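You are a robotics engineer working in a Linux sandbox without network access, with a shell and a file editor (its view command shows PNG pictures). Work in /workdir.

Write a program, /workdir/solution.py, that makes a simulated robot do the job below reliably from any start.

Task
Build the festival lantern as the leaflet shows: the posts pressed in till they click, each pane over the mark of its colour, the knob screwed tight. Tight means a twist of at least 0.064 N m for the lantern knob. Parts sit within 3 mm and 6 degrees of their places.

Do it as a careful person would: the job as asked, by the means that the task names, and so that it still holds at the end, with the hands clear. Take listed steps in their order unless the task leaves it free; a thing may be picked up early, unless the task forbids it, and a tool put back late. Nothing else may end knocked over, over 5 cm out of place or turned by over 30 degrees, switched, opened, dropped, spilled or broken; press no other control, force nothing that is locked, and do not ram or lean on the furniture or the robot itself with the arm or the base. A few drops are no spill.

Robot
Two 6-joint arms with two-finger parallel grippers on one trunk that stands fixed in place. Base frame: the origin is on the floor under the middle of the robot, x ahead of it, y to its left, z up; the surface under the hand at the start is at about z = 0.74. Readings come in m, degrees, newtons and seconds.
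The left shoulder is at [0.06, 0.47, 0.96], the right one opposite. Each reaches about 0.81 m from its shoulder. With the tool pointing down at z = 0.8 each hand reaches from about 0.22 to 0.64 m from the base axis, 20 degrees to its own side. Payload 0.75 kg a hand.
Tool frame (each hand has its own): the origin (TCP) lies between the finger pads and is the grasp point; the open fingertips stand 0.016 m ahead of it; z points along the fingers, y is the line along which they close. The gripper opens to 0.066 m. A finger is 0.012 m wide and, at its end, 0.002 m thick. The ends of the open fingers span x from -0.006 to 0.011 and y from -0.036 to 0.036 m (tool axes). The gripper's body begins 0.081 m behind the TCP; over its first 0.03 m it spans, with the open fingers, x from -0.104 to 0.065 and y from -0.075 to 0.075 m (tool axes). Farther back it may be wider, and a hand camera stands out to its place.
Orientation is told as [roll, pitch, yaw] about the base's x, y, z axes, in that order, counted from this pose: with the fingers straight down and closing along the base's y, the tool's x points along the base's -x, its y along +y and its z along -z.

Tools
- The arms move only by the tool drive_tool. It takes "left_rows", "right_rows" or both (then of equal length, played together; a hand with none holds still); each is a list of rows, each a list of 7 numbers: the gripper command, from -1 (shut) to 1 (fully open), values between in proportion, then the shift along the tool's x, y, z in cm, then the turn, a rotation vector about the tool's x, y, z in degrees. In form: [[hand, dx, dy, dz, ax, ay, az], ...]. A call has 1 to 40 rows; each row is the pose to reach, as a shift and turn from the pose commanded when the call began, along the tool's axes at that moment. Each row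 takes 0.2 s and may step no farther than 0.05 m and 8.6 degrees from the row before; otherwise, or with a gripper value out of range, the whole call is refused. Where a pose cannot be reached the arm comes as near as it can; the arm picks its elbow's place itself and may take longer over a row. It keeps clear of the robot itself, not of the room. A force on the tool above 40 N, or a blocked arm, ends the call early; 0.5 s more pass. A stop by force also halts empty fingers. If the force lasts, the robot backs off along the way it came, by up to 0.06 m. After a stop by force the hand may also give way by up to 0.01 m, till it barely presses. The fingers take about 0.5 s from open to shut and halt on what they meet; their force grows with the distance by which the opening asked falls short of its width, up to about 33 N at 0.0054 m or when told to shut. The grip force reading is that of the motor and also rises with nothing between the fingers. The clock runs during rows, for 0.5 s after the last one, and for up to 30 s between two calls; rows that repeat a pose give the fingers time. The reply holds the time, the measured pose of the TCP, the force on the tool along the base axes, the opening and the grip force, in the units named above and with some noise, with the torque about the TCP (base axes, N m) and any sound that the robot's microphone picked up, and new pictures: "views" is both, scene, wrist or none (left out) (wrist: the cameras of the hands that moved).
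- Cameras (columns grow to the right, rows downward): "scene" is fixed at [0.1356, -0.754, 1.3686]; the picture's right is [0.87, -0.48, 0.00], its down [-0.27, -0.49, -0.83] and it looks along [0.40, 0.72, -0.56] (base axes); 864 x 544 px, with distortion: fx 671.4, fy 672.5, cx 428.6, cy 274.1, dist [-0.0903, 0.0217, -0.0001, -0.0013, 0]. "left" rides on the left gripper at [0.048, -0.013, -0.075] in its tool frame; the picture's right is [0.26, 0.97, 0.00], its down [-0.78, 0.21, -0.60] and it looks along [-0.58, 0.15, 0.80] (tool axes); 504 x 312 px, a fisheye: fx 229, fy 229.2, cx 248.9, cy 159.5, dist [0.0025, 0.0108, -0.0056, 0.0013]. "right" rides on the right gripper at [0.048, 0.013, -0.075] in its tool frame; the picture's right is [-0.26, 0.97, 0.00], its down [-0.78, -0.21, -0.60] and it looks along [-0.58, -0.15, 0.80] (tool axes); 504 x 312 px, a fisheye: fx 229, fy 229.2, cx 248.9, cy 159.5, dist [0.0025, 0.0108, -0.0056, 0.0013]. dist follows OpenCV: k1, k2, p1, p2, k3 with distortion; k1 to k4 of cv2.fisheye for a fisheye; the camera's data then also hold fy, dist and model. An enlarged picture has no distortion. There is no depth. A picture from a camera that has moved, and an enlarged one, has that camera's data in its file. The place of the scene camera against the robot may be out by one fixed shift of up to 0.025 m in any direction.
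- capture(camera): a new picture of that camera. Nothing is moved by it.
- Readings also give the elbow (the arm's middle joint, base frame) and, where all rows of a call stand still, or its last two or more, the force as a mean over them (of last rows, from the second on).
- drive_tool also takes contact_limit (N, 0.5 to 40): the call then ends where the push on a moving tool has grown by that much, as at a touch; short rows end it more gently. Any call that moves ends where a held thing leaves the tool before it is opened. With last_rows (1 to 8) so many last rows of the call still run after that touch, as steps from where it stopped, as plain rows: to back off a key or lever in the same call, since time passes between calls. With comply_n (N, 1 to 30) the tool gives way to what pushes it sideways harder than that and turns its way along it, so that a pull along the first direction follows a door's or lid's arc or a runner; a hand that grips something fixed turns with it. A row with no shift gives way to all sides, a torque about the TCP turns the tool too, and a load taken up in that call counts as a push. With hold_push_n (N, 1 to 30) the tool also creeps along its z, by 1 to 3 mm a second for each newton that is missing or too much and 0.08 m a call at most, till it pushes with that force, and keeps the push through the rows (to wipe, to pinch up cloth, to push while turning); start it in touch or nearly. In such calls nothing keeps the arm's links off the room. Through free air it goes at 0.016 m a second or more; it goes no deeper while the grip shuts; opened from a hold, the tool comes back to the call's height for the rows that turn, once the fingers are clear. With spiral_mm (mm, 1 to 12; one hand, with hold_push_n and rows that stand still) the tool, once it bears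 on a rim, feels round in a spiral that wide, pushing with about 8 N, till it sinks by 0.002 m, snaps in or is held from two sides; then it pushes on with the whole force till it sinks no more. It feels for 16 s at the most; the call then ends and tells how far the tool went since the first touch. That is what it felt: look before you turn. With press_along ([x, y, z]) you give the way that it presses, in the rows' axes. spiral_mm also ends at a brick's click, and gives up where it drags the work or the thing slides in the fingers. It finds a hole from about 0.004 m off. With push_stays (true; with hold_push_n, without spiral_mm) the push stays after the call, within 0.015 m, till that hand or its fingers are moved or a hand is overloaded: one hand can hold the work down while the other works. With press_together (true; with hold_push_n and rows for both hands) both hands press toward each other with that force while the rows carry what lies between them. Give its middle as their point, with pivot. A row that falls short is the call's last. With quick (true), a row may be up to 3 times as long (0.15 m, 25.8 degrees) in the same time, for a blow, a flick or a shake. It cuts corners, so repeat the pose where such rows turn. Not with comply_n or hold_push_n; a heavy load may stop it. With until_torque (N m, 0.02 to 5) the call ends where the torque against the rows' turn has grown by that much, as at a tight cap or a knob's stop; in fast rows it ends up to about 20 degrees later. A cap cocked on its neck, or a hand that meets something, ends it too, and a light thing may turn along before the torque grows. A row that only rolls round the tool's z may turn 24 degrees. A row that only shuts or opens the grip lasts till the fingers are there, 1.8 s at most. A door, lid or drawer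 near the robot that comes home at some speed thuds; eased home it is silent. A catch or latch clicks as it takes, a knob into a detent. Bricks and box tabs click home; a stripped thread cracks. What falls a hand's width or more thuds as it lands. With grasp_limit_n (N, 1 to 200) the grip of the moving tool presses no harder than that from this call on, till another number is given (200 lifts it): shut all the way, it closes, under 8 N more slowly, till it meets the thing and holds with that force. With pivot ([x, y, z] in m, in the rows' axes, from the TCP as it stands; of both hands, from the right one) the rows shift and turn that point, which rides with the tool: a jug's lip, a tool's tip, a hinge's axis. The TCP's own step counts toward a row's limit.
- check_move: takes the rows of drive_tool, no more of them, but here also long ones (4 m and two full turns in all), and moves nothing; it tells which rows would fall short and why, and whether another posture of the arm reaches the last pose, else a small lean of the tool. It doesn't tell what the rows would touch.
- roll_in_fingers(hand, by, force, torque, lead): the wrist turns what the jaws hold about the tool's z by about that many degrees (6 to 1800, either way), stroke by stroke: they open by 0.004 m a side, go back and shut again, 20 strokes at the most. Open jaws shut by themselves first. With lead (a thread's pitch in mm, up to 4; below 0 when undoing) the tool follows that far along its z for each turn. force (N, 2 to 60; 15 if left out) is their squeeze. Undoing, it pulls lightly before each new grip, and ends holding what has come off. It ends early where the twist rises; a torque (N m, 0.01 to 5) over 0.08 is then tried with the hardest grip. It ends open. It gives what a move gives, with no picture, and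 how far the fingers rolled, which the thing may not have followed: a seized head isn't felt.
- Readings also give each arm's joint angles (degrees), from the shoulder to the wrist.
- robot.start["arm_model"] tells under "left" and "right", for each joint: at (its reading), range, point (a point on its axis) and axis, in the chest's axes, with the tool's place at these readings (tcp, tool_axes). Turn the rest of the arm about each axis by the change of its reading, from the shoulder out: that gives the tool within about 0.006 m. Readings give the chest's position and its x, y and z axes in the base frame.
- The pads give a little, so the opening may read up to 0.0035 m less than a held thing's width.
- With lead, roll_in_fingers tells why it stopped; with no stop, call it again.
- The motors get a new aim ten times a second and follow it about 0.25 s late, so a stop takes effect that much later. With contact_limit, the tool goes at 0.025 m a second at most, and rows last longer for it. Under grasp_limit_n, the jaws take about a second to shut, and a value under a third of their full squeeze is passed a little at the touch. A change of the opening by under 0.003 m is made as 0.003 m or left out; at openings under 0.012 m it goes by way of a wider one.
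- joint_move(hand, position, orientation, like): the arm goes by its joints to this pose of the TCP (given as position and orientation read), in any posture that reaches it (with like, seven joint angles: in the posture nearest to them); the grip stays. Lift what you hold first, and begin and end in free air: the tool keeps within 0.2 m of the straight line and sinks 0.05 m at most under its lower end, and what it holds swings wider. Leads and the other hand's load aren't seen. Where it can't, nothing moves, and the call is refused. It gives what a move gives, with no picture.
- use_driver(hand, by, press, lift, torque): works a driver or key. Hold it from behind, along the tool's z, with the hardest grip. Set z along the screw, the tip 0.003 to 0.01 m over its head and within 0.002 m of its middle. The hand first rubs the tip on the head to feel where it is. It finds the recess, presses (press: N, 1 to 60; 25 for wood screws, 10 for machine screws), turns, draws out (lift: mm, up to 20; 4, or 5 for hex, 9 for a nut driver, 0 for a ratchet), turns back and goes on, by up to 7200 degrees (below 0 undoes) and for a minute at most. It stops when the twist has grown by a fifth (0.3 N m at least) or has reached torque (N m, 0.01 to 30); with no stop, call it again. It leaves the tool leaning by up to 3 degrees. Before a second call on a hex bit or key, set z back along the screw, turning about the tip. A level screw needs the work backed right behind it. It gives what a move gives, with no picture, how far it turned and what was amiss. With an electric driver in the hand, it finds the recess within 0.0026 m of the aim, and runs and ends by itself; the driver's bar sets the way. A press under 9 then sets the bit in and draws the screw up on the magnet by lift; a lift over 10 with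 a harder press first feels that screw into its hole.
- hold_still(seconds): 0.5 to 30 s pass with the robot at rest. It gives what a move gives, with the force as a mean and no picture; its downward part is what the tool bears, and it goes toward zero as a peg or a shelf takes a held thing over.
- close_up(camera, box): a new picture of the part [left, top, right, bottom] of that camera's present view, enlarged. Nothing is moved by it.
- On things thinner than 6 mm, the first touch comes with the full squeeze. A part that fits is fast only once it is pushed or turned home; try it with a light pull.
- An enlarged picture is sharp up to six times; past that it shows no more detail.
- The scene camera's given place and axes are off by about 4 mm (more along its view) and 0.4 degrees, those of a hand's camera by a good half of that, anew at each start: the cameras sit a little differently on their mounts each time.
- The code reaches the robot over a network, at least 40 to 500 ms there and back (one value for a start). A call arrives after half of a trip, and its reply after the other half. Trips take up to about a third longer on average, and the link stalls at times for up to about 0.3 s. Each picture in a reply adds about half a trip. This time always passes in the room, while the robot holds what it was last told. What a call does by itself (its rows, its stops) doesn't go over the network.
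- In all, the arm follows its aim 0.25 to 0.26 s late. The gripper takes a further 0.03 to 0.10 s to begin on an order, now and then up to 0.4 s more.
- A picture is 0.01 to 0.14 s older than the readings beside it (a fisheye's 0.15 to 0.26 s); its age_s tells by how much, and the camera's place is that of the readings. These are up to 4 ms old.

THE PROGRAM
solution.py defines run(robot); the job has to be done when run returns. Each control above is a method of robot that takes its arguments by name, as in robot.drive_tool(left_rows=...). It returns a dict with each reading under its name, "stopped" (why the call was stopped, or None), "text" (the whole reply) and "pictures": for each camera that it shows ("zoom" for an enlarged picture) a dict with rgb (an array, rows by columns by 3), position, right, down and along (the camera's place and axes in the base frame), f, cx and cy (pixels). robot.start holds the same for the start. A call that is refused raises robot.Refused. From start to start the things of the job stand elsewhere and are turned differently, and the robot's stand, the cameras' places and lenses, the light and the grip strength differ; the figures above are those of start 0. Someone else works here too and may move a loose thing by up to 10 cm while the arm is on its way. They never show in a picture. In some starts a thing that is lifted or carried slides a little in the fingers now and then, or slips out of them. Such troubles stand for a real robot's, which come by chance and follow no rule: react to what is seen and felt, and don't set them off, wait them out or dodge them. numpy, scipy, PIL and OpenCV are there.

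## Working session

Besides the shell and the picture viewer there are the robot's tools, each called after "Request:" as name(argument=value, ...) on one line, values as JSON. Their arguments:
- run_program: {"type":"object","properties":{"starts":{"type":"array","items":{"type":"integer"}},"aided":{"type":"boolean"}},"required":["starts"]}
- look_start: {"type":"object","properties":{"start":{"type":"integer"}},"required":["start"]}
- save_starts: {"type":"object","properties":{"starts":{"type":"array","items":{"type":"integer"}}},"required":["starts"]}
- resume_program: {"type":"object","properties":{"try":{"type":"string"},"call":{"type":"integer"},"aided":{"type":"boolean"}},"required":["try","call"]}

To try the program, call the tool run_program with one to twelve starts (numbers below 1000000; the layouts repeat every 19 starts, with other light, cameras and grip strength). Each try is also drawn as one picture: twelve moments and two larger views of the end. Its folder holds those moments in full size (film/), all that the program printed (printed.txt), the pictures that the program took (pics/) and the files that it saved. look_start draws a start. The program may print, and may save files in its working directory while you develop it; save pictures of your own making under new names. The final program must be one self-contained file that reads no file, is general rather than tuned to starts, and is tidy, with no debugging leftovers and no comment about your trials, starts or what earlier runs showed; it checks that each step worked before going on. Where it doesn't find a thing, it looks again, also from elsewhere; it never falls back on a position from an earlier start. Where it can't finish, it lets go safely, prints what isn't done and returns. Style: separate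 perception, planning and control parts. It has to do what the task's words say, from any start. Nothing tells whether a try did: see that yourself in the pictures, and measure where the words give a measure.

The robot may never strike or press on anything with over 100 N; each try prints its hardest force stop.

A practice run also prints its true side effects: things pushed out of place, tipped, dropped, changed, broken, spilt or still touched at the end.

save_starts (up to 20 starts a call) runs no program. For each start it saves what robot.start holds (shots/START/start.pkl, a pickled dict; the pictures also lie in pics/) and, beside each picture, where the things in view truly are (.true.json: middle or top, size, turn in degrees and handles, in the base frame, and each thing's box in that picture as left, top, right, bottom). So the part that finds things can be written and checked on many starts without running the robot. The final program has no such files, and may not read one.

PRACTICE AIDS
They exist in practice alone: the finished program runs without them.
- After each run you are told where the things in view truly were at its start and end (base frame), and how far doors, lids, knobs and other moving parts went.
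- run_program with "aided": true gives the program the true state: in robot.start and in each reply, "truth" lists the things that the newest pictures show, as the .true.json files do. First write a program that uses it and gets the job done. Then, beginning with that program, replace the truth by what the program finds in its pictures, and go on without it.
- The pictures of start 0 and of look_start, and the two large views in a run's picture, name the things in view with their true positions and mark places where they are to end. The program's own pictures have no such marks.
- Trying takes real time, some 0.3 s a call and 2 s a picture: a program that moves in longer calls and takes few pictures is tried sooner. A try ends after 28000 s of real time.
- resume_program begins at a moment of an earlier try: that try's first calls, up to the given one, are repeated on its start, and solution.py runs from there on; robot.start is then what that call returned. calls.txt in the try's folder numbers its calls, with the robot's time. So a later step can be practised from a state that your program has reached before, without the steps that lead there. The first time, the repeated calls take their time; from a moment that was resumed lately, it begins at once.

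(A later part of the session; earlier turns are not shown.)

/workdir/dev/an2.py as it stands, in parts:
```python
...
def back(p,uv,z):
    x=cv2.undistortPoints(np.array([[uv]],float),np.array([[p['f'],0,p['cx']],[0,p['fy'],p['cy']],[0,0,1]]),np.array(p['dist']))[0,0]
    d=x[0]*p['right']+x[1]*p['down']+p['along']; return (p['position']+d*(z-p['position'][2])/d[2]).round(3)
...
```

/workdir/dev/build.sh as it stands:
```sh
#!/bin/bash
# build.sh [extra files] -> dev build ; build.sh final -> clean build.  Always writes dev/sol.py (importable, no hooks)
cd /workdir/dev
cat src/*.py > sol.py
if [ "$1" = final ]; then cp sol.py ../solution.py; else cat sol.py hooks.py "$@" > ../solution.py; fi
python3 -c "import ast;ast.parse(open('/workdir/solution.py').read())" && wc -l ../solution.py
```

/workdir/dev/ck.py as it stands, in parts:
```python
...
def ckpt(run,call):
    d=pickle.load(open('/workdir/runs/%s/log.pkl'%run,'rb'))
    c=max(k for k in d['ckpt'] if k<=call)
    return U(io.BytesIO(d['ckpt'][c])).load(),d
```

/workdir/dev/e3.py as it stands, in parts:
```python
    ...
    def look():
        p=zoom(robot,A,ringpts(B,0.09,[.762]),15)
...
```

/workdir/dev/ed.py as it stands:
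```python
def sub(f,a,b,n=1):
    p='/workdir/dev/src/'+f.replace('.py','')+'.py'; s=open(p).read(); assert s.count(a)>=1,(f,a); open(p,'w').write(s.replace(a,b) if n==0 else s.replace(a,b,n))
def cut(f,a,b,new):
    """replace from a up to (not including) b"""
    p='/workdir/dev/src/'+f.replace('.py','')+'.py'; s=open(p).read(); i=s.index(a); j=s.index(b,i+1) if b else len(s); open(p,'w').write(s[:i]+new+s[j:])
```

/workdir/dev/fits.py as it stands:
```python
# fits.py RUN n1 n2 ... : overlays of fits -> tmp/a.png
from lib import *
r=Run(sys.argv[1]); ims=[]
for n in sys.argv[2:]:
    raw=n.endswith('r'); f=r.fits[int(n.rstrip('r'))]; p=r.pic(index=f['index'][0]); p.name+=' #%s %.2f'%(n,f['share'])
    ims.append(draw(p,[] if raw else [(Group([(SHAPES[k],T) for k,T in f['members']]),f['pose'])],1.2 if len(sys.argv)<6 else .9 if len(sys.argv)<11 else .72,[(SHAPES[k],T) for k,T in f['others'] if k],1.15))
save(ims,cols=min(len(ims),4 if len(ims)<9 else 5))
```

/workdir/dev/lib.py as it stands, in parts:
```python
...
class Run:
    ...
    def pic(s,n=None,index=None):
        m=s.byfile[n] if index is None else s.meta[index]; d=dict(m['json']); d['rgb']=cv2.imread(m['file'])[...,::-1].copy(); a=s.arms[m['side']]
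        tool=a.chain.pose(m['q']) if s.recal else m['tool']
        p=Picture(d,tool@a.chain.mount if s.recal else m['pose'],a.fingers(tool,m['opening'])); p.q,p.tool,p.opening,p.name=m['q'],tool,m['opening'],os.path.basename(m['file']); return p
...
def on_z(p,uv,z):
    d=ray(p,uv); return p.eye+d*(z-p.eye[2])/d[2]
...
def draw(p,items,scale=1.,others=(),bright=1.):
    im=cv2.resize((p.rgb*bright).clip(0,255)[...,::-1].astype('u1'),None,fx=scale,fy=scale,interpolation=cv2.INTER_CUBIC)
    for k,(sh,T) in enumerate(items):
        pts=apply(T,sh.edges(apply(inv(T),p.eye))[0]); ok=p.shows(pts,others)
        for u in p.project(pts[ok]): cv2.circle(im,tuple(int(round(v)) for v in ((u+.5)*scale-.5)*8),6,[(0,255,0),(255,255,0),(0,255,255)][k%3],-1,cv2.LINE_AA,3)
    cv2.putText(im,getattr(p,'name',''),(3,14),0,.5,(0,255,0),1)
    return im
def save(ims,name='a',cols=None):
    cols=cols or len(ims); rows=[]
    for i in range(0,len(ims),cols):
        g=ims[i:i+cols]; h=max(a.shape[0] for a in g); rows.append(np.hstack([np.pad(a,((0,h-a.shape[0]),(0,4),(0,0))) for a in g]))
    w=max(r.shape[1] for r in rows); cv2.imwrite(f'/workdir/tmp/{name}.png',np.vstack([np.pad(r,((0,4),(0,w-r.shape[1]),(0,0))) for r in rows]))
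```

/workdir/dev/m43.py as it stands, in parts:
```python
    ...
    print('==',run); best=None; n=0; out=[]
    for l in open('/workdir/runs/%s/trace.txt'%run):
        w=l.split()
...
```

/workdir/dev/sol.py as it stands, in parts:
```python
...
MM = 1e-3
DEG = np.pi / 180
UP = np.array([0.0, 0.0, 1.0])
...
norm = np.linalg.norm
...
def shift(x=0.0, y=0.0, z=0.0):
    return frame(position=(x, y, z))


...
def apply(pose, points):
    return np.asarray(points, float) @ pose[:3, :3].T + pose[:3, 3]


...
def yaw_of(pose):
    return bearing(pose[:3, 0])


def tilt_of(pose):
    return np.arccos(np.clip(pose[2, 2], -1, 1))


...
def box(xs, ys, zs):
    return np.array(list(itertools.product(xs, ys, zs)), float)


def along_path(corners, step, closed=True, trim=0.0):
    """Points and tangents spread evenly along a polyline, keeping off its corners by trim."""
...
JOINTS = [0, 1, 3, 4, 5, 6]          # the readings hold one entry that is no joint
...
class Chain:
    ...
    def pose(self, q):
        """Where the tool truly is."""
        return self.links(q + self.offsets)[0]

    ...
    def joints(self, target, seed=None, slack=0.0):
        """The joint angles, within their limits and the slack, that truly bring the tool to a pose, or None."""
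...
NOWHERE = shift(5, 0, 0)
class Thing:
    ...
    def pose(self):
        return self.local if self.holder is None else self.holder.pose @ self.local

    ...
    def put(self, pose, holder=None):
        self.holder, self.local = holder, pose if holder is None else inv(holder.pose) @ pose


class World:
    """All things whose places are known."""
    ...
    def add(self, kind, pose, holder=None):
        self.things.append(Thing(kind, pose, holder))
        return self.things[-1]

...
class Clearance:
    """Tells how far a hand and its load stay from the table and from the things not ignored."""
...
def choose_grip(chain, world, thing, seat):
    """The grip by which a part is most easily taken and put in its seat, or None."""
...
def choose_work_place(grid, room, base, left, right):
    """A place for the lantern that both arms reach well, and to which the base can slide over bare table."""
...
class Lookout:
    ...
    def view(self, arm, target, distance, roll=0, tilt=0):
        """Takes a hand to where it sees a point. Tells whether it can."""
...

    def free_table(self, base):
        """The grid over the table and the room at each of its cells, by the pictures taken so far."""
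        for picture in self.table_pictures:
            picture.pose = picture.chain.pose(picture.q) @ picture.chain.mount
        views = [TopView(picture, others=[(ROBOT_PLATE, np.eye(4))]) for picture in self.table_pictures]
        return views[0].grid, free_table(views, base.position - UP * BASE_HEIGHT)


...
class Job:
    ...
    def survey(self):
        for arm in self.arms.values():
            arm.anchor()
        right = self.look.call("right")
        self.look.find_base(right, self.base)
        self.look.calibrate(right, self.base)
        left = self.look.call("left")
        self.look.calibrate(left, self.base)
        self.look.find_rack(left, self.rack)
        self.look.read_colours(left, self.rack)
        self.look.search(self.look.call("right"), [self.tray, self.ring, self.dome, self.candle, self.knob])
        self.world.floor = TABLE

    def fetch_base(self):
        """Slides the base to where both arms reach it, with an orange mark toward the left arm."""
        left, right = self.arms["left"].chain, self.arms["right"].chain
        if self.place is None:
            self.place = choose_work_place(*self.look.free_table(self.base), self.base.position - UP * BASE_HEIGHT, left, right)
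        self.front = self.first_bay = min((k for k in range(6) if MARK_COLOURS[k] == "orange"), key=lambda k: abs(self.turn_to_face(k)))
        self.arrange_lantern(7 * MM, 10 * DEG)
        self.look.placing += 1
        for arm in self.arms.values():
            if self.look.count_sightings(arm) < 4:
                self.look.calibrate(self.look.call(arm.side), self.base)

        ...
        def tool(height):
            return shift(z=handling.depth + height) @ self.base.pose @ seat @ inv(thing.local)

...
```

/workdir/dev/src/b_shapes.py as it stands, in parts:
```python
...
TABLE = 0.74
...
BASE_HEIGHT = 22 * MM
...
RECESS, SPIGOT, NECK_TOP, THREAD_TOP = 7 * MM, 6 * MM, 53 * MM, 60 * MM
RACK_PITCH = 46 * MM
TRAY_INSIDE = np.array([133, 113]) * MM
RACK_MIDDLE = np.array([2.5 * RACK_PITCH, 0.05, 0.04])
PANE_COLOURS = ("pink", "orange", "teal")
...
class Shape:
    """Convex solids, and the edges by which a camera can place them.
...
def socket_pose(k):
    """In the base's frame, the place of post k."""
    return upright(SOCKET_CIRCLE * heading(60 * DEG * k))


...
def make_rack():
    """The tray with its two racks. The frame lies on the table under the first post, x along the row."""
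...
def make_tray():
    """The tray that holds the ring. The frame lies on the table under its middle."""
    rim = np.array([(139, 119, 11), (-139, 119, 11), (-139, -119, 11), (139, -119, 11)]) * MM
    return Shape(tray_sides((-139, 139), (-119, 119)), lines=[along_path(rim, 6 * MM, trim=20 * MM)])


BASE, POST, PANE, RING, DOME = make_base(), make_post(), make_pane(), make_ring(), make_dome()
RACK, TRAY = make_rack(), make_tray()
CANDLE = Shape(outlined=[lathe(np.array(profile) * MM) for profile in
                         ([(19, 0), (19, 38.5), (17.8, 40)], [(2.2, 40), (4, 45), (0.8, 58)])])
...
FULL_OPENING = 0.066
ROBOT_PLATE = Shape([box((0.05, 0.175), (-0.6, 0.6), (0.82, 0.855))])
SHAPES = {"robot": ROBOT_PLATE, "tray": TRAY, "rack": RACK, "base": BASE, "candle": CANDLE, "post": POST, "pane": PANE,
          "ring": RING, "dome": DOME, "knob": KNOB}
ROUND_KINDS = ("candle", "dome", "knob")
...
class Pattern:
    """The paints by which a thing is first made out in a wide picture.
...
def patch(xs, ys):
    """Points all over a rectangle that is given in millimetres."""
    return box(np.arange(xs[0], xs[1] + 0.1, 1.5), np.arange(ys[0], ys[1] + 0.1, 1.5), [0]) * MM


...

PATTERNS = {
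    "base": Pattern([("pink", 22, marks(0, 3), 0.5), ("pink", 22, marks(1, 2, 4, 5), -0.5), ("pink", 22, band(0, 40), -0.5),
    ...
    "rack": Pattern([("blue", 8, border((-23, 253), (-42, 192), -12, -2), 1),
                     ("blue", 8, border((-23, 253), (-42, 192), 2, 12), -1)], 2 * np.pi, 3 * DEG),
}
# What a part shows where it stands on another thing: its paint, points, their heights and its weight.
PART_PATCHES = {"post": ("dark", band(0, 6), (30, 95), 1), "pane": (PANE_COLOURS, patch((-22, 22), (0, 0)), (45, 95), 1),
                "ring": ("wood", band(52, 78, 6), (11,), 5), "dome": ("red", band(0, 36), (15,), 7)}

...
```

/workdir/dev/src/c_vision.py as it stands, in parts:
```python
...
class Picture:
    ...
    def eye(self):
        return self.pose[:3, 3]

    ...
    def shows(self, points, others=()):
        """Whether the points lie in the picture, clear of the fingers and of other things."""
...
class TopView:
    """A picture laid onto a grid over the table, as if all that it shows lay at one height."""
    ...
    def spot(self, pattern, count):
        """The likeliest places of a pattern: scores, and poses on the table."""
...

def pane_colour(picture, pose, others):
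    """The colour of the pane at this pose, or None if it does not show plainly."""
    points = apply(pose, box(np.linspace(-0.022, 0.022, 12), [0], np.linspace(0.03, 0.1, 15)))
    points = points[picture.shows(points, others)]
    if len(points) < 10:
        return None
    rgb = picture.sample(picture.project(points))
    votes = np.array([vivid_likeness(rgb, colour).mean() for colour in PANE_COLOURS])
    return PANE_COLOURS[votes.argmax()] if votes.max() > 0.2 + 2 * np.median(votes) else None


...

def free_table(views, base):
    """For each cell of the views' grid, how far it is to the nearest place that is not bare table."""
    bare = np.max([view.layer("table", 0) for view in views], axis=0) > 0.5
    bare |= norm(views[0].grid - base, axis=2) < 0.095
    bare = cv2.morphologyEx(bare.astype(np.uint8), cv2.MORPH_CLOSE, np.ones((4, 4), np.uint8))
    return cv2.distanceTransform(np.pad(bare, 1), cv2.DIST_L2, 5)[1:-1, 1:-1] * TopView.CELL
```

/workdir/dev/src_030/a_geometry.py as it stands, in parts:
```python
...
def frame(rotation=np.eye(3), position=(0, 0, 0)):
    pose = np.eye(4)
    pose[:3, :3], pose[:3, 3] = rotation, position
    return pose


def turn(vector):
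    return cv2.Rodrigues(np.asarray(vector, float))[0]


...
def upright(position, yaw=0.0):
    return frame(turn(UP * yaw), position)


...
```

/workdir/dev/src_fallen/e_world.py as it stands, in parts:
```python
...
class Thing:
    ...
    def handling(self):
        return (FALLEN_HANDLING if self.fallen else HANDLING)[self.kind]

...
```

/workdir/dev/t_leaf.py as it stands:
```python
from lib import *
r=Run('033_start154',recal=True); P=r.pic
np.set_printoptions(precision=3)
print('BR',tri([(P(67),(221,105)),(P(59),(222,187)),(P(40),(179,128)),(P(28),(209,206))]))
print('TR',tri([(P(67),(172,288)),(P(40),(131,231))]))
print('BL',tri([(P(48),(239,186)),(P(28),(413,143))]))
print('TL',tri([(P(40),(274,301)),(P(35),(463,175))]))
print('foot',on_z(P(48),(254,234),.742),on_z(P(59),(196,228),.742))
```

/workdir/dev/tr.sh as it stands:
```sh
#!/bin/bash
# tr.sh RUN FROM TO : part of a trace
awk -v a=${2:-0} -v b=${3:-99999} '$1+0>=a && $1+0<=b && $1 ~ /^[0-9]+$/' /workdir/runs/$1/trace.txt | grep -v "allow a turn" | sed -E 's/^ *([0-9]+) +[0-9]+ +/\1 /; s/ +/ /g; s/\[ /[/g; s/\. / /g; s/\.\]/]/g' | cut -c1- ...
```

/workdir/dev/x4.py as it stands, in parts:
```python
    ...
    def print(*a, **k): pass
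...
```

```bash
cd /workdir/dev && cat >> t_leaf.py <<'P'
for n,uv in [(4,(206,171)),(7,(62,107)),(19,(132,83)),(22,(227,174)),(28,(209,206)),(40,(179,128)),(44,(139,74)),(59,(222,187)),(67,(221,105))]: print(n,on_z(P(n),uv,.742),P(n).tool[:3,3])
P
python3 t_leaf.py | tail -9; W=150 ../dev/tr.sh 033_start154 30 58 | grep " go \|park"
```

```text
4 [ 0.553 -0.269  0.742] [ 0.333 -0.11   1.033]
7 [ 0.552 -0.264  0.742] [ 0.318 -0.101  0.932]
19 [ 0.571 -0.271  0.742] [ 0.14  -0.133  0.964]
22 [ 0.572 -0.287  0.742] [0.209 0.041 0.938]
28 [ 0.544 -0.265  0.742] [0.33  0.04  0.937]
40 [ 0.575 -0.311  0.742] [0.21 0.15 0.96]
44 [ 0.577 -0.277  0.742] [0.13  0.002 0.959]
59 [ 0.557 -0.271  0.742] [ 0.244 -0.334  1.041]
67 [ 0.552 -0.267  0.742] [ 0.425 -0.255  1.045]
30 go [210.3 150.6 959.7] [66 -16 137 -5 23 46]
33 go [129.8 2.6 959.4] [96 18 95 -40 62 129]
36 go [333 278.7 1040.7] [35 -4 100 -0 84 -4]
39 go [317.5 262.4 1041.6] [39 -5 100 -0 85 -4]
42 go [257.7 338.2 1012.1] [34 -32 131 -0 66 -4]
43 > park left
44 go [356.4 518.8 1042.1] [-9 -10 106 -0 84 -3]
45 go [244.1 -334 1040.7] [36 -25 119 0 86 -1]
51 go [425.1 -254.9 1044.7] [30 13 77 0 90 -1]
54 go [332.5 -10 818.5] [59 45 68 0 67 -6]
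```

```bash
cd /workdir/dev && python3 - <<'P'
from ed import *
sub('b_shapes','''BASE, POST, PANE, RING, DOME = make''','''def make_leaflet():
    """The leaflet on its stand. The frame lies under the middle of its lower edge, with x toward its back."""
    return Shape([np.array([(x, y, z) for x, z in ((0, 0), (190, 0), (280 * LEAFLET_LEAN, 280)) for y in (-212, 212)]) * MM])


BASE, POST, PANE, RING, DOME = make''')
sub('b_shapes','RACK, TRAY = make_rack(), make_tray()','RACK, TRAY, LEAFLET = make_rack(), make_tray(), make_leaflet()')
sub('b_shapes','''RACK_PITCH = 46 * MM
''','''RACK_PITCH = 46 * MM
LEAFLET_LEAN = np.tan(20 * DEG)
''')
sub('b_shapes','''SHAPES = {"robot": ROBOT_PLATE, "tray": TRAY, "rack": RACK, "base": BASE, "candle": CANDLE, "post": POST, "pane": PANE,
          "ring": RING,''','''SHAPES = {"robot": ROBOT_PLATE, "leaflet": LEAFLET, "tray": TRAY, "rack": RACK, "base": BASE, "candle": CANDLE,
          "post": POST, "pane": PANE, "ring": RING,''')
sub('b_shapes','''2, 12), -1)], 2 * np.pi, 3 * DEG),
''','''2, 12), -1)], 2 * np.pi, 3 * DEG),
    "leaflet": Pattern([(paint, height, points + (height * LEAFLET_LEAN * MM, 0, 0), sense * weight)
                        for paint, sense in (("wax", 1), ("table", -1)) for height, points, weight in LEAFLET_STRIPS],
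                       2 * np.pi, 3 * DEG),
''')
sub('b_shapes','''PATTERNS = {''','''# Strips on the leaflet's page, beside it and before it: their heights, points and weights.
LEAFLET_STRIPS = [*[(height, patch((0, 0), (-205, 205)), 0.2) for height in (10, 25, 100, 180, 260)],
                  *[(height, box([0], (-235, -225, -217, 217, 225, 235), [0]) * MM, -0.15) for height in (25, 100, 180)],
                  (0, patch((-20, -4), (-205, 205)), -0.4)]
PATTERNS = {''')
sub('c_vision','''def pane_colour(''','''class Overview(TopView):
    """The top views of several pictures, laid over each other."""

    def __init__(self, pictures, others=()):
        super().__init__(pictures[0])
        self.views = [TopView(picture, others=others) for picture in pictures]

    def layer(self, paint, height):
        return np.mean([view.layer(paint, height) for view in self.views], axis=0)

    def room(self, base):
        """For each cell, how far it is to the nearest place that is neither bare table nor under the base."""
        bare = np.max([view.layer("table", 0) for view in self.views], axis=0) > 0.5
        bare |= norm(self.grid - base, axis=2) < 0.095
        bare = cv2.morphologyEx(bare.astype(np.uint8), cv2.MORPH_CLOSE, np.ones((4, 4), np.uint8))
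        return cv2.distanceTransform(np.pad(bare, 1), cv2.DIST_L2, 5)[1:-1, 1:-1] * self.CELL


def pane_colour(''')
cut('c_vision','''

def free_table(''',None,'\n\n')
P
tail -c 300 src/c_vision.py | cat -A | tail -5; head -c 200 src/d_chain.py; ./build.sh; cat > t_leaf2.py <<'P'
from lib import *
ims=[]
for run in sys.argv[1:]:
    r=Run(run,recal=True); end=[int(l.split()[0]) for l in open(r.folder+'/trace.txt') if 'CKPT' in l][0]
    ps=[r.pic(index=i) for i,m in enumerate(r.meta) if m['call']<=end and m['json'].get('model')=='fisheye']
    t=time.time(); o=Overview(ps,[(ROBOT_PLATE,np.eye(4))]); found=o.spot(PATTERNS['leaflet'],1); s,T=found[0]
    print(run,len(ps),'%.2f'%s,T[:2,3]*1e3,'%.0f'%(yaw_of(T)/DEG),'%.1fs'%(time.time()-t))
    c=np.array([(0,-212,0),(0,212,0),(280*LEAFLET_LEAN,212,280),(280*LEAFLET_LEAN,-212,280)])*MM
    S=Shape([LEAFLET.corners+(.001,0,0)],lines=[along_path(c,8*MM)])
    for p in sorted(ps,key=lambda p:-p.shows(apply(T,S.lines[0][0])).mean())[:2]: p.name=run[-3:]+' '+p.name; ims.append(draw(p,[(S,T)],.95))
save(ims,cols=4)
P
python3 t_leaf2.py 033_start{151,157,164,154,160,161} 032_start{156,158,159}
```

```text
    points = apply(pose, shape.cloud * [0.85, 0.85, 1])$
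    points = points[picture.shows(points)]$
    return len(points) > 0 and vivid_likeness(picture.sample(picture.project(points)), "gold").mean() > 0.45$
$
$
# ======================================================================================
# Planning
# ======================================================================================

JOINTS = [2473 ../solution.py
033_start151 14 0.63 [ 573. -120.] 0 11.8s
033_start157 15 0.55 [546. -75.] 3 11.9s
033_start164 14 0.63 [684. -75.] 0 11.8s
033_start154 14 0.71 [573. -60.] -6 12.2s
033_start160 14 0.71 [624. 108.] 12 12.4s
033_start161 14 0.51 [537. -48.] -3 12.5s
032_start156 13 0.60 [528.  30.] -3 12.3s
032_start158 14 0.65 [ 573. -180.] 0 12.6s
032_start159 13 0.54 [531.   0.] 0 11.9s
```

View /workdir/tmp/a.png

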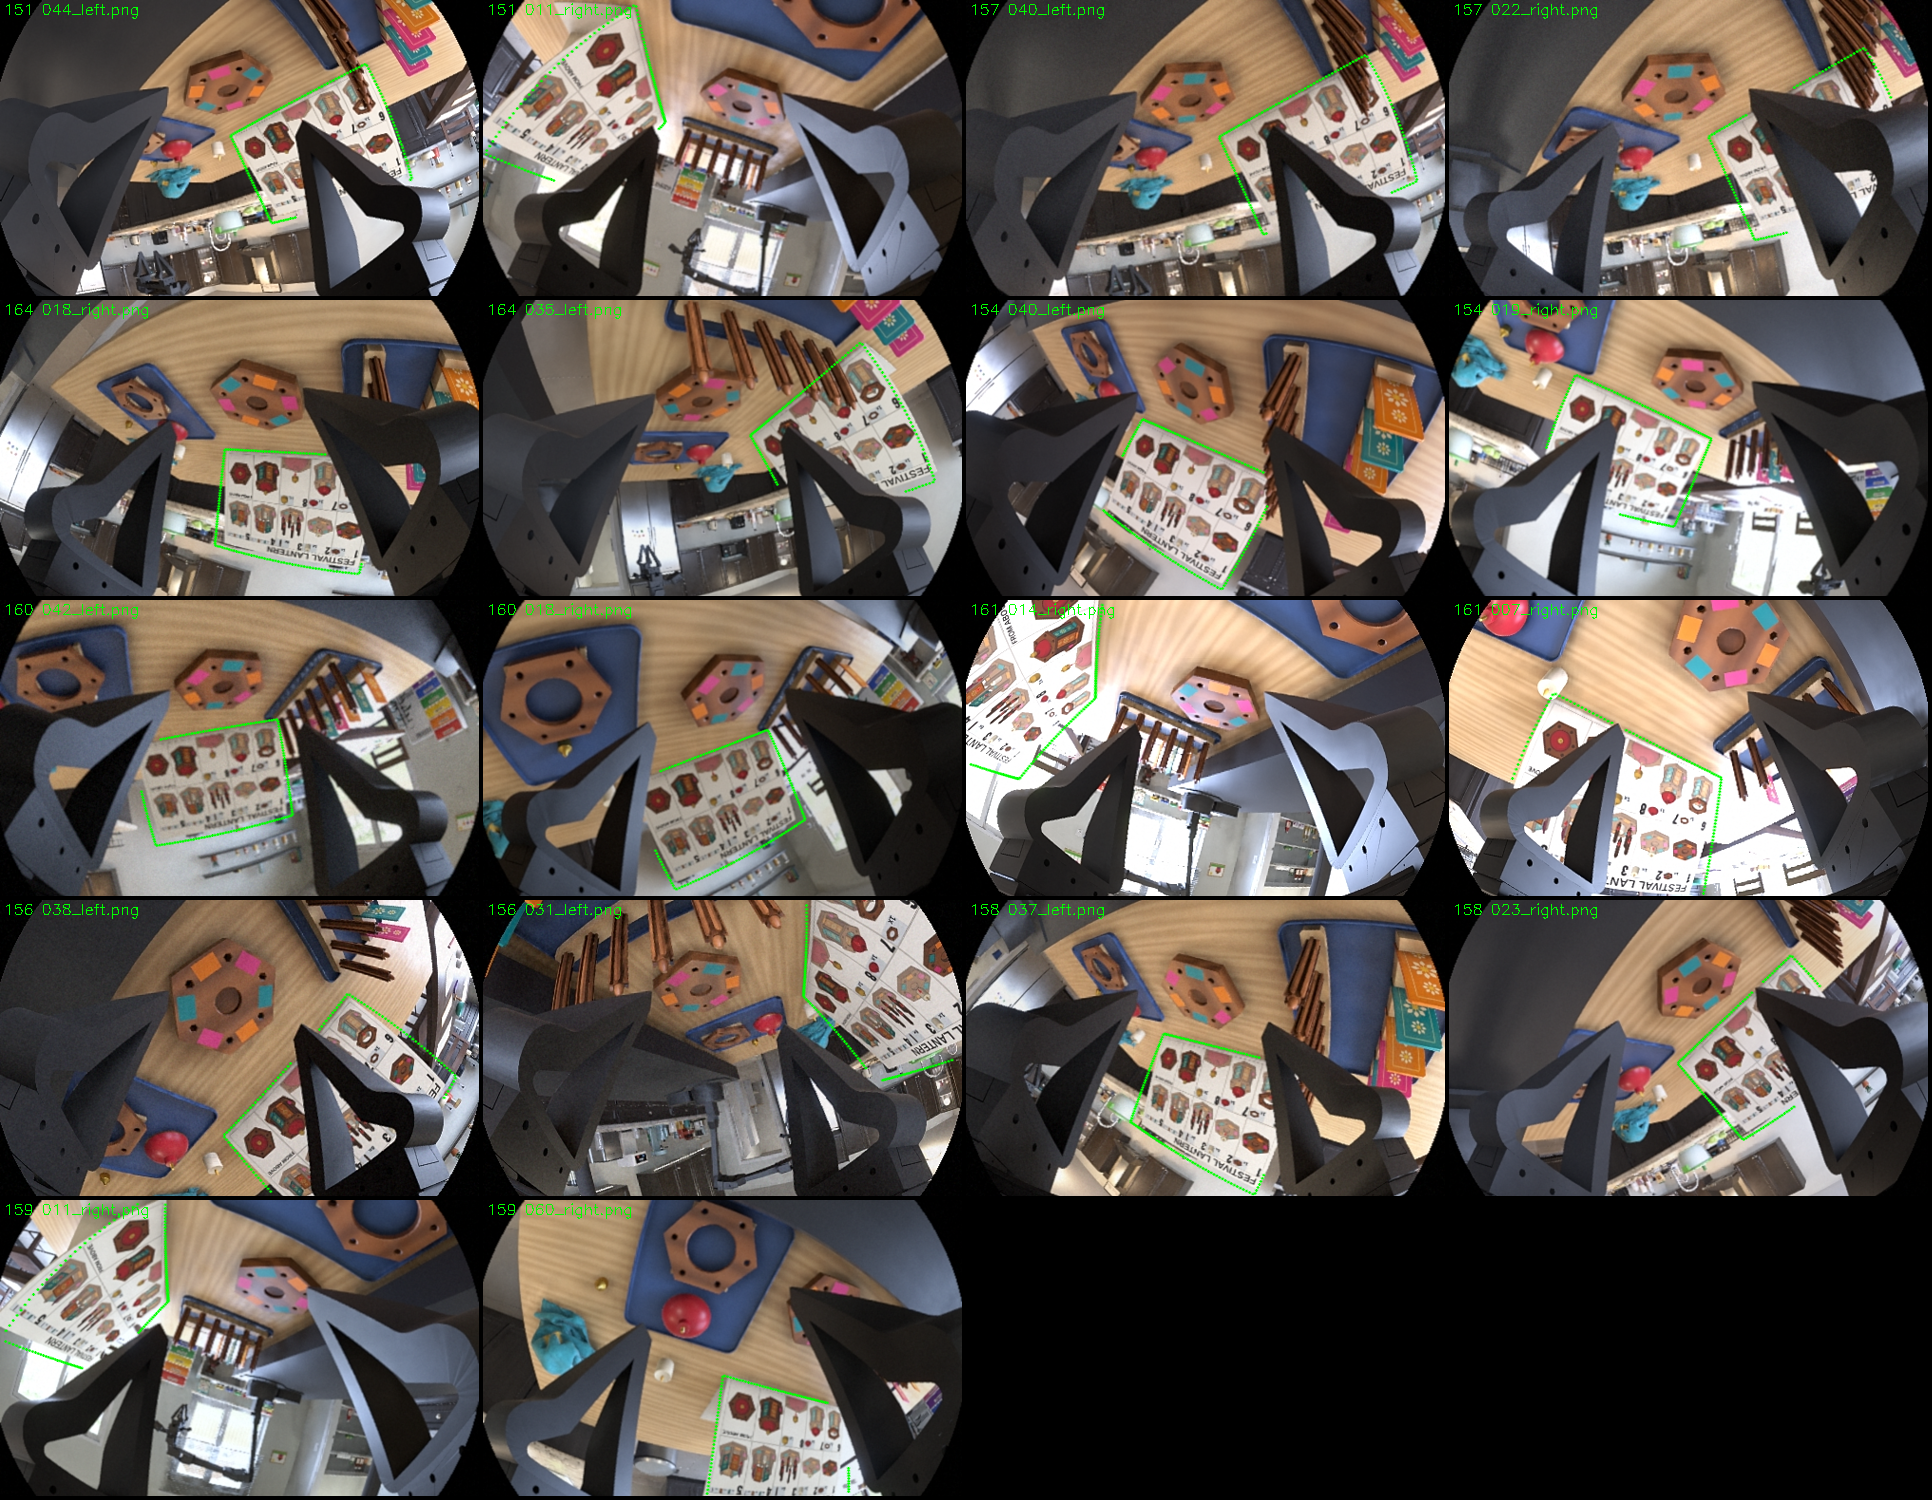

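```bash
cd /workdir/dev && cat > t_leaf3.py <<'P'
from lib import *
L={'151':(573,-120,0),'157':(546,-75,3),'164':(684,-75,0),'154':(573,-60,-6),'160':(624,108,12),'161':(537,-48,-3),'156':(528,30,-3),'158':(573,-180,0),'159':(531,0,0)}
for run in sys.argv[1:]:
    r=Run(run,recal=True); x,y,a=L[run[-3:]]; w=World(); w.things=[]; w.floor=0; w.add('leaflet',upright((x*MM,y*MM,TABLE),a*DEG)); cl=Clearance(w,FULL_OPENING)
    out=[]; last={}
    for i,(name,k,rep) in enumerate(r.log):
        for s,arm in r.arms.items():
            if s+'_rows' in k and s in last:
                m=min(cl(last[s]@frame(turn(np.array(row[4:])*DEG),np.array(row[1:4])/100)) for row in k[s+'_rows'][::2])
                if m<.02: out.append('%d%s:%.0f'%(i,s[0],m*1e3))
            if s+'_joint angles' in rep: last[s]=arm.chain.pose(np.array(rep[s+'_joint angles'])[JOINTS]*DEG)
    print(run,' '.join(out[:40]))
P
python3 t_leaf3.py 033_start{151,157,164,154,160,161} 032_start{156,158,159}; python3 -c "
from lib import *; print(len(LEAFLET.cloud),len(RACK.cloud),len(ROBOT_PLATE.cloud))"; sed -n 100,167p src/a_geometry.py
```

```text
033_start151 67r:-2 69r:5 70r:-1 71r:1 72r:-0 73r:-0 74r:-0 75r:8 101r:17 103r:16 104r:12 105r:8 106r:11 107r:15 136r:19 138r:15 139r:7 140r:8 141r:4 142r:6 143r:11 145r:18
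033_start157 69r:-7 82r:6 101r:7 103r:12 115r:-1 278l:19 279l:18 280l:15 281l:15 282l:19 479l:20
033_start164 
033_start154 11r:18 67r:3 69r:5 70r:6 71r:4 72r:4 73r:6 74r:4 75r:6 76r:5 77r:-23 78r:-22 79r:-22 80r:-22 81r:-22 82r:-25 118r:19 120r:15 122r:13 123r:12 124r:12 125r:12 126r:12 127r:10 129r:5
033_start160 297l:16 298l:6 299l:5 300l:1 301l:2 302l:7 304l:15
033_start161 69r:16 71r:17 72r:9 73r:12 74r:8 75r:10 76r:14 77r:-33 78r:-31 79r:-31 80r:-32 81r:-25 82r:-25 101r:19 103r:-25 105r:-25 106r:-25 107r:-27 108r:-26 109r:-25 110r:-25 111r:1 112r:-2 113r:-0 114r:-1 115r:2 116r:13 126r:10 128r:9 129r:1 130r:2 131r:-2 132r:-1 133r:5 135r:10
032_start156 260r:4 262r:5 263r:6 264r:4 265r:5 266r:5 267r:5 269r:-20 270r:-17 271r:-16 272r:-16 273r:-11 274r:-18 298r:17 299r:17 300r:16 301r:14 302r:16 303r:17 306r:-26 307r:-27 308r:-27 309r:-27 310r:-26 311r:-18 334r:-5 336r:-5 337r:-10 338r:-12 339r:-10 340r:-11 341r:-5
032_start158 263r:5 301r:14
032_start159 312r:17 313r:17 314r:17 315r:19 316r:14 413r:0 414r:6 415r:5 416r:5 417r:6 418r:-3
11527 2364 11099


def lathe(profile, corners=36, start=0.0):
    """The corners of a body of revolution with the given (radius, height) profile."""
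    return np.vstack([polygon(r, z, corners, start) for r, z in profile])


def box(xs, ys, zs):
    return np.array(list(itertools.product(xs, ys, zs)), float)


def along_path(corners, step, closed=True, trim=0.0):
    """Points and tangents spread evenly along a polyline, keeping off its corners by trim."""
    corners = np.asarray(corners, float)
    ends = np.roll(corners, -1, axis=0)
    if not closed:
        corners, ends = corners[:-1], ends[:-1]
    tangents = unit(ends - corners)
    lengths = np.maximum(norm(ends - corners, axis=1) - 2 * trim, 0)
    edges = np.r_[0, np.cumsum(lengths)]
    count = max(int(edges[-1] / step), 1)
    way = (np.arange(count) + 0.5) * edges[-1] / count
    i = np.clip(np.searchsorted(edges, way) - 1, 0, len(corners) - 1)
    return corners[i] + tangents[i] * (way - edges[i] + trim)[:, None], tangents[i]


def thin_out(points, cell):
    return points[np.unique(np.floor(points / cell), axis=0, return_index=True)[1]]


class Solid:
    """A convex body, given by its corners."""

    def __init__(self, corners):
        hull = ConvexHull(corners)
        self.corners = np.asarray(corners)[hull.vertices]
        self.planes = np.unique(hull.equations.round(6), axis=0)
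        self.triangles = np.asarray(corners)[hull.simplices]
        self.middle = self.corners.mean(0)

    def surface(self, step):
        points = [self.corners]
        for a, b, c in self.triangles:
            count = int(max(norm(a - b), norm(b - c), norm(c - a)) / step) + 1
            i, j = np.triu_indices(count + 1)
            points.append(a + np.outer(i / count, b - a) + np.outer(1 - j / count, c - a))
        return np.vstack(points)

    def hides(self, eye, points, margin):
        """Whether the body, grown by the margin, lies between the eye and the points."""
        at_eye = self.planes[:, :3] @ eye + self.planes[:, 3] - margin
        slope = (points - eye) @ self.planes[:, :3].T
        slope = np.where(np.abs(slope) < 1e-12, 1e-12, slope)
        crossing = -at_eye / slope
        enter = np.where(slope < 0, crossing, 0).max(1)
        leave = np.where(slope > 0, crossing, 1).min(1)
        return np.maximum(enter, 0) < np.minimum(leave, 1)

    def silhouette(self, eye, step):
        """Points and tangents of the outline that the body shows to the eye."""
        axis = unit(self.middle - eye)
        across = unit(np.cross(axis, [0.31, 0.57, 0.11]))
        rays = self.corners - eye
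        flat = rays @ np.c_[across, np.cross(axis, across)] / (rays @ axis)[:, None]
        rim = cv2.convexHull((flat * 1000).astype(np.float32), returnPoints=False).ravel()
        return along_path(self.corners[rim], step)
```

```bash
cd /workdir/dev && cat ck.py && python3 - <<'P'
from ed import *
cut('g_look','    def free_table(self, base)',None,'''    def overview(self):
        """All the pictures of the table so far, each placed by what is now known of the arm that took it."""
        for picture in self.table_pictures:
            picture.pose = picture.chain.pose(picture.q) @ picture.chain.mount
        return Overview(self.table_pictures, [(ROBOT_PLATE, np.eye(4))])

    def spot_leaflet(self, leaflet):
        """Places the leaflet, so that the hands can keep off it."""
        score, pose = self.overview().spot(PATTERNS["leaflet"], 1)[0]
        if score > 0.3:
            leaflet.put(pose)

''')
sub('h_job','''            self.place = choose_work_place(*self.look.free_table(self.base), self.base.position - UP * BASE_HEIGHT, left, right)
''','''            table, foot = self.look.overview(), self.base.position - UP * BASE_HEIGHT
            self.place = choose_work_place(table.grid, table.room(foot), foot, left, right)
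''')
sub('h_job','''        self.world.floor = TABLE
''','''        self.look.spot_leaflet(self.world.add("leaflet", NOWHERE))
        self.world.floor = TABLE
''')
sub('b_shapes','''    return Shape([np.array([(x, y, z) for x, z in ((0, 0), (190, 0), (280 * LEAFLET_LEAN, 280)) for y in (-212, 212)]) * MM])''',
'''    side = ((5, 0), (190, 0), (5 + 280 * LEAFLET_LEAN, 280))
    return Shape([np.array([(x, y, z) for x, z in side for y in (-208, 208)]) * MM])''')
P
./build.sh; cat > t_leaf4.py <<'P'
from ck import *
L={'151':(573,-120,0),'157':(546,-75,3),'164':(684,-75,0),'154':(573,-60,-6),'160':(624,108,12),'161':(537,-48,-3),'156':(528,30,-3),'158':(573,-180,0),'159':(531,0,0)}
for run in sys.argv[1:]:
    c=[int(l.split()[0]) for l in open('/workdir/runs/%s/trace.txt'%run) if 'CKPT' in l][1]
    job=ckpt(run,c)[0]; x,y,a=L[run[-3:]]; w=job.world; lf=w.add('leaflet',NOWHERE); out=[]
    for dx in (1000,0,-10,-20):
        lf.put(upright(((x+dx)*MM,(y+dx/2)*MM,TABLE),a*DEG)); out.append('|')
        for side,th,seat in (('right',job.candle,shift(z=-RECESS)),('left',job.posts[5],socket_pose(0))):
            keep=list(w.things); w.things=[t for t in keep if t.kind!='post' or t is job.posts[5]]
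            ch=job.arms[side].chain; g=choose_grip(ch,w,th,job.base.pose@seat)
            if g is None: out.append('NONE')
            else:
                q=ch.joints(th.pose@g); out.append('t%.0f r%.0f room%.0f'%(180-tilt_of(g)/DEG,q[5]/DEG,Clearance(w,(th.handling.width,th.handling.opening),ignore=[th])(th.pose@g)*1e3))
            w.things=keep
    print(run[-3:],' '.join(out))
P
python3 t_leaf4.py 033_start{151,157,164,154,160,161} 032_start{156,158,159}
```

```text
from lib import *
import io, sol
class U(pickle.Unpickler):
    def persistent_load(self,s):
        w=s.split(); return None if s in('robot','none') else SHAPES[w[1]] if w[0]=='shape' else getattr(sol,w[1])
def ckpt(run,call):
    d=pickle.load(open('/workdir/runs/%s/log.pkl'%run,'rb'))
    c=max(k for k in d['ckpt'] if k<=call)
    return U(io.BytesIO(d['ckpt'][c])).load(),d
2481 ../solution.py
151 | t15 r-15 room24 t22 r-22 room30 | t15 r13 room7 t22 r-22 room30 | t15 r-102 room5 t22 r-22 room30 | t25 r-58 room9 t22 r-22 room30
157 | t15 r6 room21 t12 r-16 room30 | t15 r6 room21 t12 r-16 room20 | t15 r6 room21 t12 r-16 room14 | t15 r6 room21 t12 r-16 room7
164 | t15 r2 room27 t32 r-39 room24 | t15 r2 room27 t32 r-39 room24 | t15 r2 room27 t32 r-39 room24 | t15 r2 room27 t32 r-39 room24
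154 | t15 r-12 room25 t0 r-24 room30 | t15 r-12 room8 t0 r-24 room30 | t15 r-118 room5 t0 r-24 room30 | t25 r-78 room10 t0 r-24 room30
160 | t35 r16 room24 t0 r19 room30 | t35 r16 room24 t0 r-40 room17 | t35 r16 room20 t0 r-40 room9 | t35 r16 room14 t12 r24 room14
161 | t15 r7 room26 t12 r-22 room30 | t15 r7 room16 t12 r-22 room30 | t15 r37 room10 t12 r-22 room30 | t15 r37 room4 t12 r-22 room30
156 | t15 r7 room26 t0 r24 room30 | t15 r-47 room11 t0 r24 room30 | t15 r-107 room7 t0 r24 room30 | t15 r-107 room5 t0 r24 room30
158 | t15 r-9 room27 t12 r-16 room30 | t15 r-9 room27 t12 r-16 room30 | t15 r-9 room27 t12 r-16 room30 | t15 r-9 room27 t12 r-16 room30
159 | t15 r-8 room28 t0 r-26 room30 | t15 r-8 room28 t0 r-26 room30 | t15 r-8 room28 t0 r-26 room29 | t15 r-8 room28 t0 r-26 room23
```

```bash
cd /workdir; W=150 dev/tr.sh 033_start157 505 552 | grep -v "^[0-9]* creep\|settle\|sink\|move_fing\|height" | head -70
```

```text
506 > pick_up right ring 0.0250
508 > put_in right ring
508 > line_up right ring
509 fit#233 ring pic 509 share 0.76 n 123 [-1.4 0.9 0 0.2 0.2 0 ] at [314.5 -439.5 776.9]
510 go [244.1 -48.1 917.8] [63 32 71 8 89 5]
511 fit#234 base pic 511 share 0.72 n 204 [-0.7 -0.9 -0.2 0 -0.2 0.5] at [287 -80.7 759.8]
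512 fit#235 ring pic 512 share 0.76 n 124 [0 -0.1 -2.9 -0.1 0.2 0 ] at [286.9 -80.3 897.4]
514 > lower right ring
514 > enter right ring
523 < enter True
525 bear_down 3 at [245.2 -47.6 887.8] F [0.3 0.4 0.9] op 28.6
526 press clicks 1 calls 2
526 > is_down right ring 0.0030
526 < is_down True
526 < lower True
529 > check_seated right ring
530 fit#236 base pic 530 share 0.48 n 251 [1.1 1.1 0.2 0.1 -0.1 -1.7] at [288.1 -79.6 760 ]
530 RAISE Upset the lantern is not where it was
530 > take_stock
532 go [235.7 -164.8 951.9] [58 -4 117 6 58 -2]
533 fit#237 base pic 533 share 0.48 n 838 [1.2 0.1 1.3 0.1 0.1 -0.6] at [288.2 -80.6 761.1]
533 > search right
534 go [232.6 -171.8 1039.7] [58 -3 97 6 86 -2]
535 > recognise right base
535 fit#238 base pic 535 share 0.37 n 643 [-1.4 -0.9 2.5 -0.3 0.4 1.8] at [289.6 -81.9 764.5]
535 fit#239 base pic 535 share 0.33 n 546 [2.7 -2.9 -0.5 -0.2 0.2 0.5] at [278.7 -98.9 761.5]
535 fit#240 base pic 535 share 0.30 n 521 [-1.6 0.7 0.1 -0.1 -0.1 -0.5] at [298.4 -98.3 762.1]
535 < recognise False
536 go [249.7 -330.7 1041.9] [35 -24 118 6 87 -2]
537 > recognise right base
537 < recognise False
538 go [427.4 -253.5 1041.7] [28 13 76 6 91 -2]
539 > recognise right base
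539 < recognise False
540 go [398 -478.1 1037.6] [-3 -5 99 6 86 -2]
541 > recognise right base
541 < recognise False
542 go [314.1 -135.2 1040.5] [51 12 78 6 90 -2]
543 > recognise right base
543 fit#241 base pic 543 share 0.30 n 415 [-3.2 0.6 1.6 0.1 -0.1 -1.5] at [287.8 -98.4 763.6]
543 fit#242 base pic 543 share 0.33 n 469 [-0.1 -3.6 0.6 -0.4 0.1 -0.3] at [287.9 -81.6 762.6]
543 fit#243 base pic 543 share 0.30 n 393 [3.9 0.5 -0.6 0 -0.1 0.7] at [267.9 -77.5 761.4]
543 < recognise False
544 go [201.3 -518.7 1041 ] [-20 -41 128 6 93 -2]
545 > recognise right base
545 < recognise False
546 go [311.6 -155.5 976.1] [49 10 93 6 77 -61]
547 > recognise right base
547 fit#244 base pic 547 share 0.37 n 577 [-0.5 2.8 0.7 0 0.1 -0.6] at [287.5 -87.2 762.7]
547 fit#245 base pic 547 share 0.31 n 536 [-3 1.6 0.6 -0.1 -0.1 -2.1] at [285 -67.4 762.6]
547 < recognise False
548 go [328.2 -346 975.9] [23 -10 118 6 73 -64]
549 > recognise right base
549 fit#246 base pic 549 share 0.39 n 549 [-0.2 -4.1 2.6 -0.1 0.2 -3 ] at [290.8 -100.1 764.6]
549 < recognise False
550 go [504.5 -276.4 977.9] [21 26 69 6 85 -59]
551 > recognise right base
551 fit#247 base pic 551 share 0.28 n 331 [-1.2 -1.5 -0.9 -0 -0.1 -1.4] at [268.8 -199.5 761.1]
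551 fit#248 base pic 551 share 0.30 n 309 [2.4 -1.5 1.6 -0 0 -0 ] at [245.4 -184.5 763.6]
551 < recognise False
552 go [450.9 -538.2 971.3] [-12 8 96 6 76 -61]
```

```bash
cd /workdir && grep "fit#.* base " runs/033_start157/trace.txt | awk '{printf "%s:%s ", $1,$8}' | cut -c1-1300; echo; grep "fit#.* base " runs/033_start151/trace.txt | awk '{printf "%s:%s ", $1,$8}'| cut -c1-1500; echo; grep "fit#.* base " runs/032_start157/trace.txt | awk '{printf "%s:%s ", $1,$8}'| cut -c1-400;  cd dev; python3 fits.py 033_start157 234 236 237 238
```

```text
3:0.83 5:0.91 6:0.96 8:0.79 9:0.92 11:0.85 12:0.95 14:0.81 15:0.95 17:0.78 18:0.93 21:0.81 22:0.92 24:0.67 25:0.92 27:0.78 28:0.93 30:0.76 31:0.93 33:0.86 34:0.94 57:0.95 68:0.94 83:0.96 116:0.96 132:0.95 144:0.94 156:0.95 167:0.95 179:0.94 190:0.94 206:0.94 217:0.93 233:0.93 244:0.94 257:0.94 273:0.90 285:0.93 297:0.73 309:0.72 320:0.76 335:0.73 339:0.77 353:0.76 364:0.67 368:0.70 381:0.78 389:0.75 393:0.77 396:0.71 407:0.76 409:0.73 420:0.70 432:0.74 442:0.68 446:0.69 457:0.71 469:0.67 473:0.67 484:0.72 494:0.70 498:0.69 511:0.72 530:0.48 533:0.48 535:0.37 535:0.33 535:0.30 543:0.30 543:0.33 543:0.30 547:0.37 547:0.31 549:0.39 551:0.28 551:0.30 553:0.26 559:0.34 559:0.30 559:0.32 561:0.40 561:0.36 562:0.35 572:0.43 572:0.33 573:0.46 

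4:0.81 6:0.91 7:0.96 9:0.69 10:0.86 12:0.89 13:0.95 15:0.84 16:0.92 18:0.77 19:0.94 22:0.89 23:0.96 25:0.83 26:0.94 28:0.81 29:0.94 31:0.90 32:0.96 34:0.79 35:0.95 55:0.96 66:0.95 81:0.96 146:0.96 158:0.97 171:0.95 185:0.96 203:0.95 215:0.98 229:0.98 240:0.96 252:0.96 265:0.98 279:0.97 295:0.93 307:0.96 320:0.97 336:0.96 348:0.93 363:0.79 382:0.75 393:0.84 403:0.80 407:0.82 418:0.80 427:0.73 431:0.74 443:0.81 456:0.77 460:0.78 463:0.72 474:0.73 476:0.74 487:0.72 499:0.78 512:0.79 516:0.78 527:0.77 538:0.75 542:0.74 553:0.76 562:0.72 566:0.72 578:0.68 590:0.68 601:0.95 614:0.90 629:0.69 663:0.70 716:0.94 728:0.93 741:0.90 750:0.92 759:0.92 768:0.92 777:0.92 786:0.92 794:0.90 803:0.92 811:0.92 

3:0.82 5:0.91 6:0.96 8:0.79 9:0.92 11:0.84 12:0.95 14:0.82 15:0.94 17:0.79 18:0.94 21:0.81 22:0.93 24:0.73 25:0.91 27:0.79 28:0.92 30:0.77 31:0.94 33:0.87 34:0.95 57:0.95 68:0.95 70:0.95 82:0.95 98:0.97 134:0.96 193:0.97 204:0.96 215:0.97 278:0.97 300:0.97 311:0.96 322:0.96 380:0.97 450:0.96 533:0.96 549:0.95 
```

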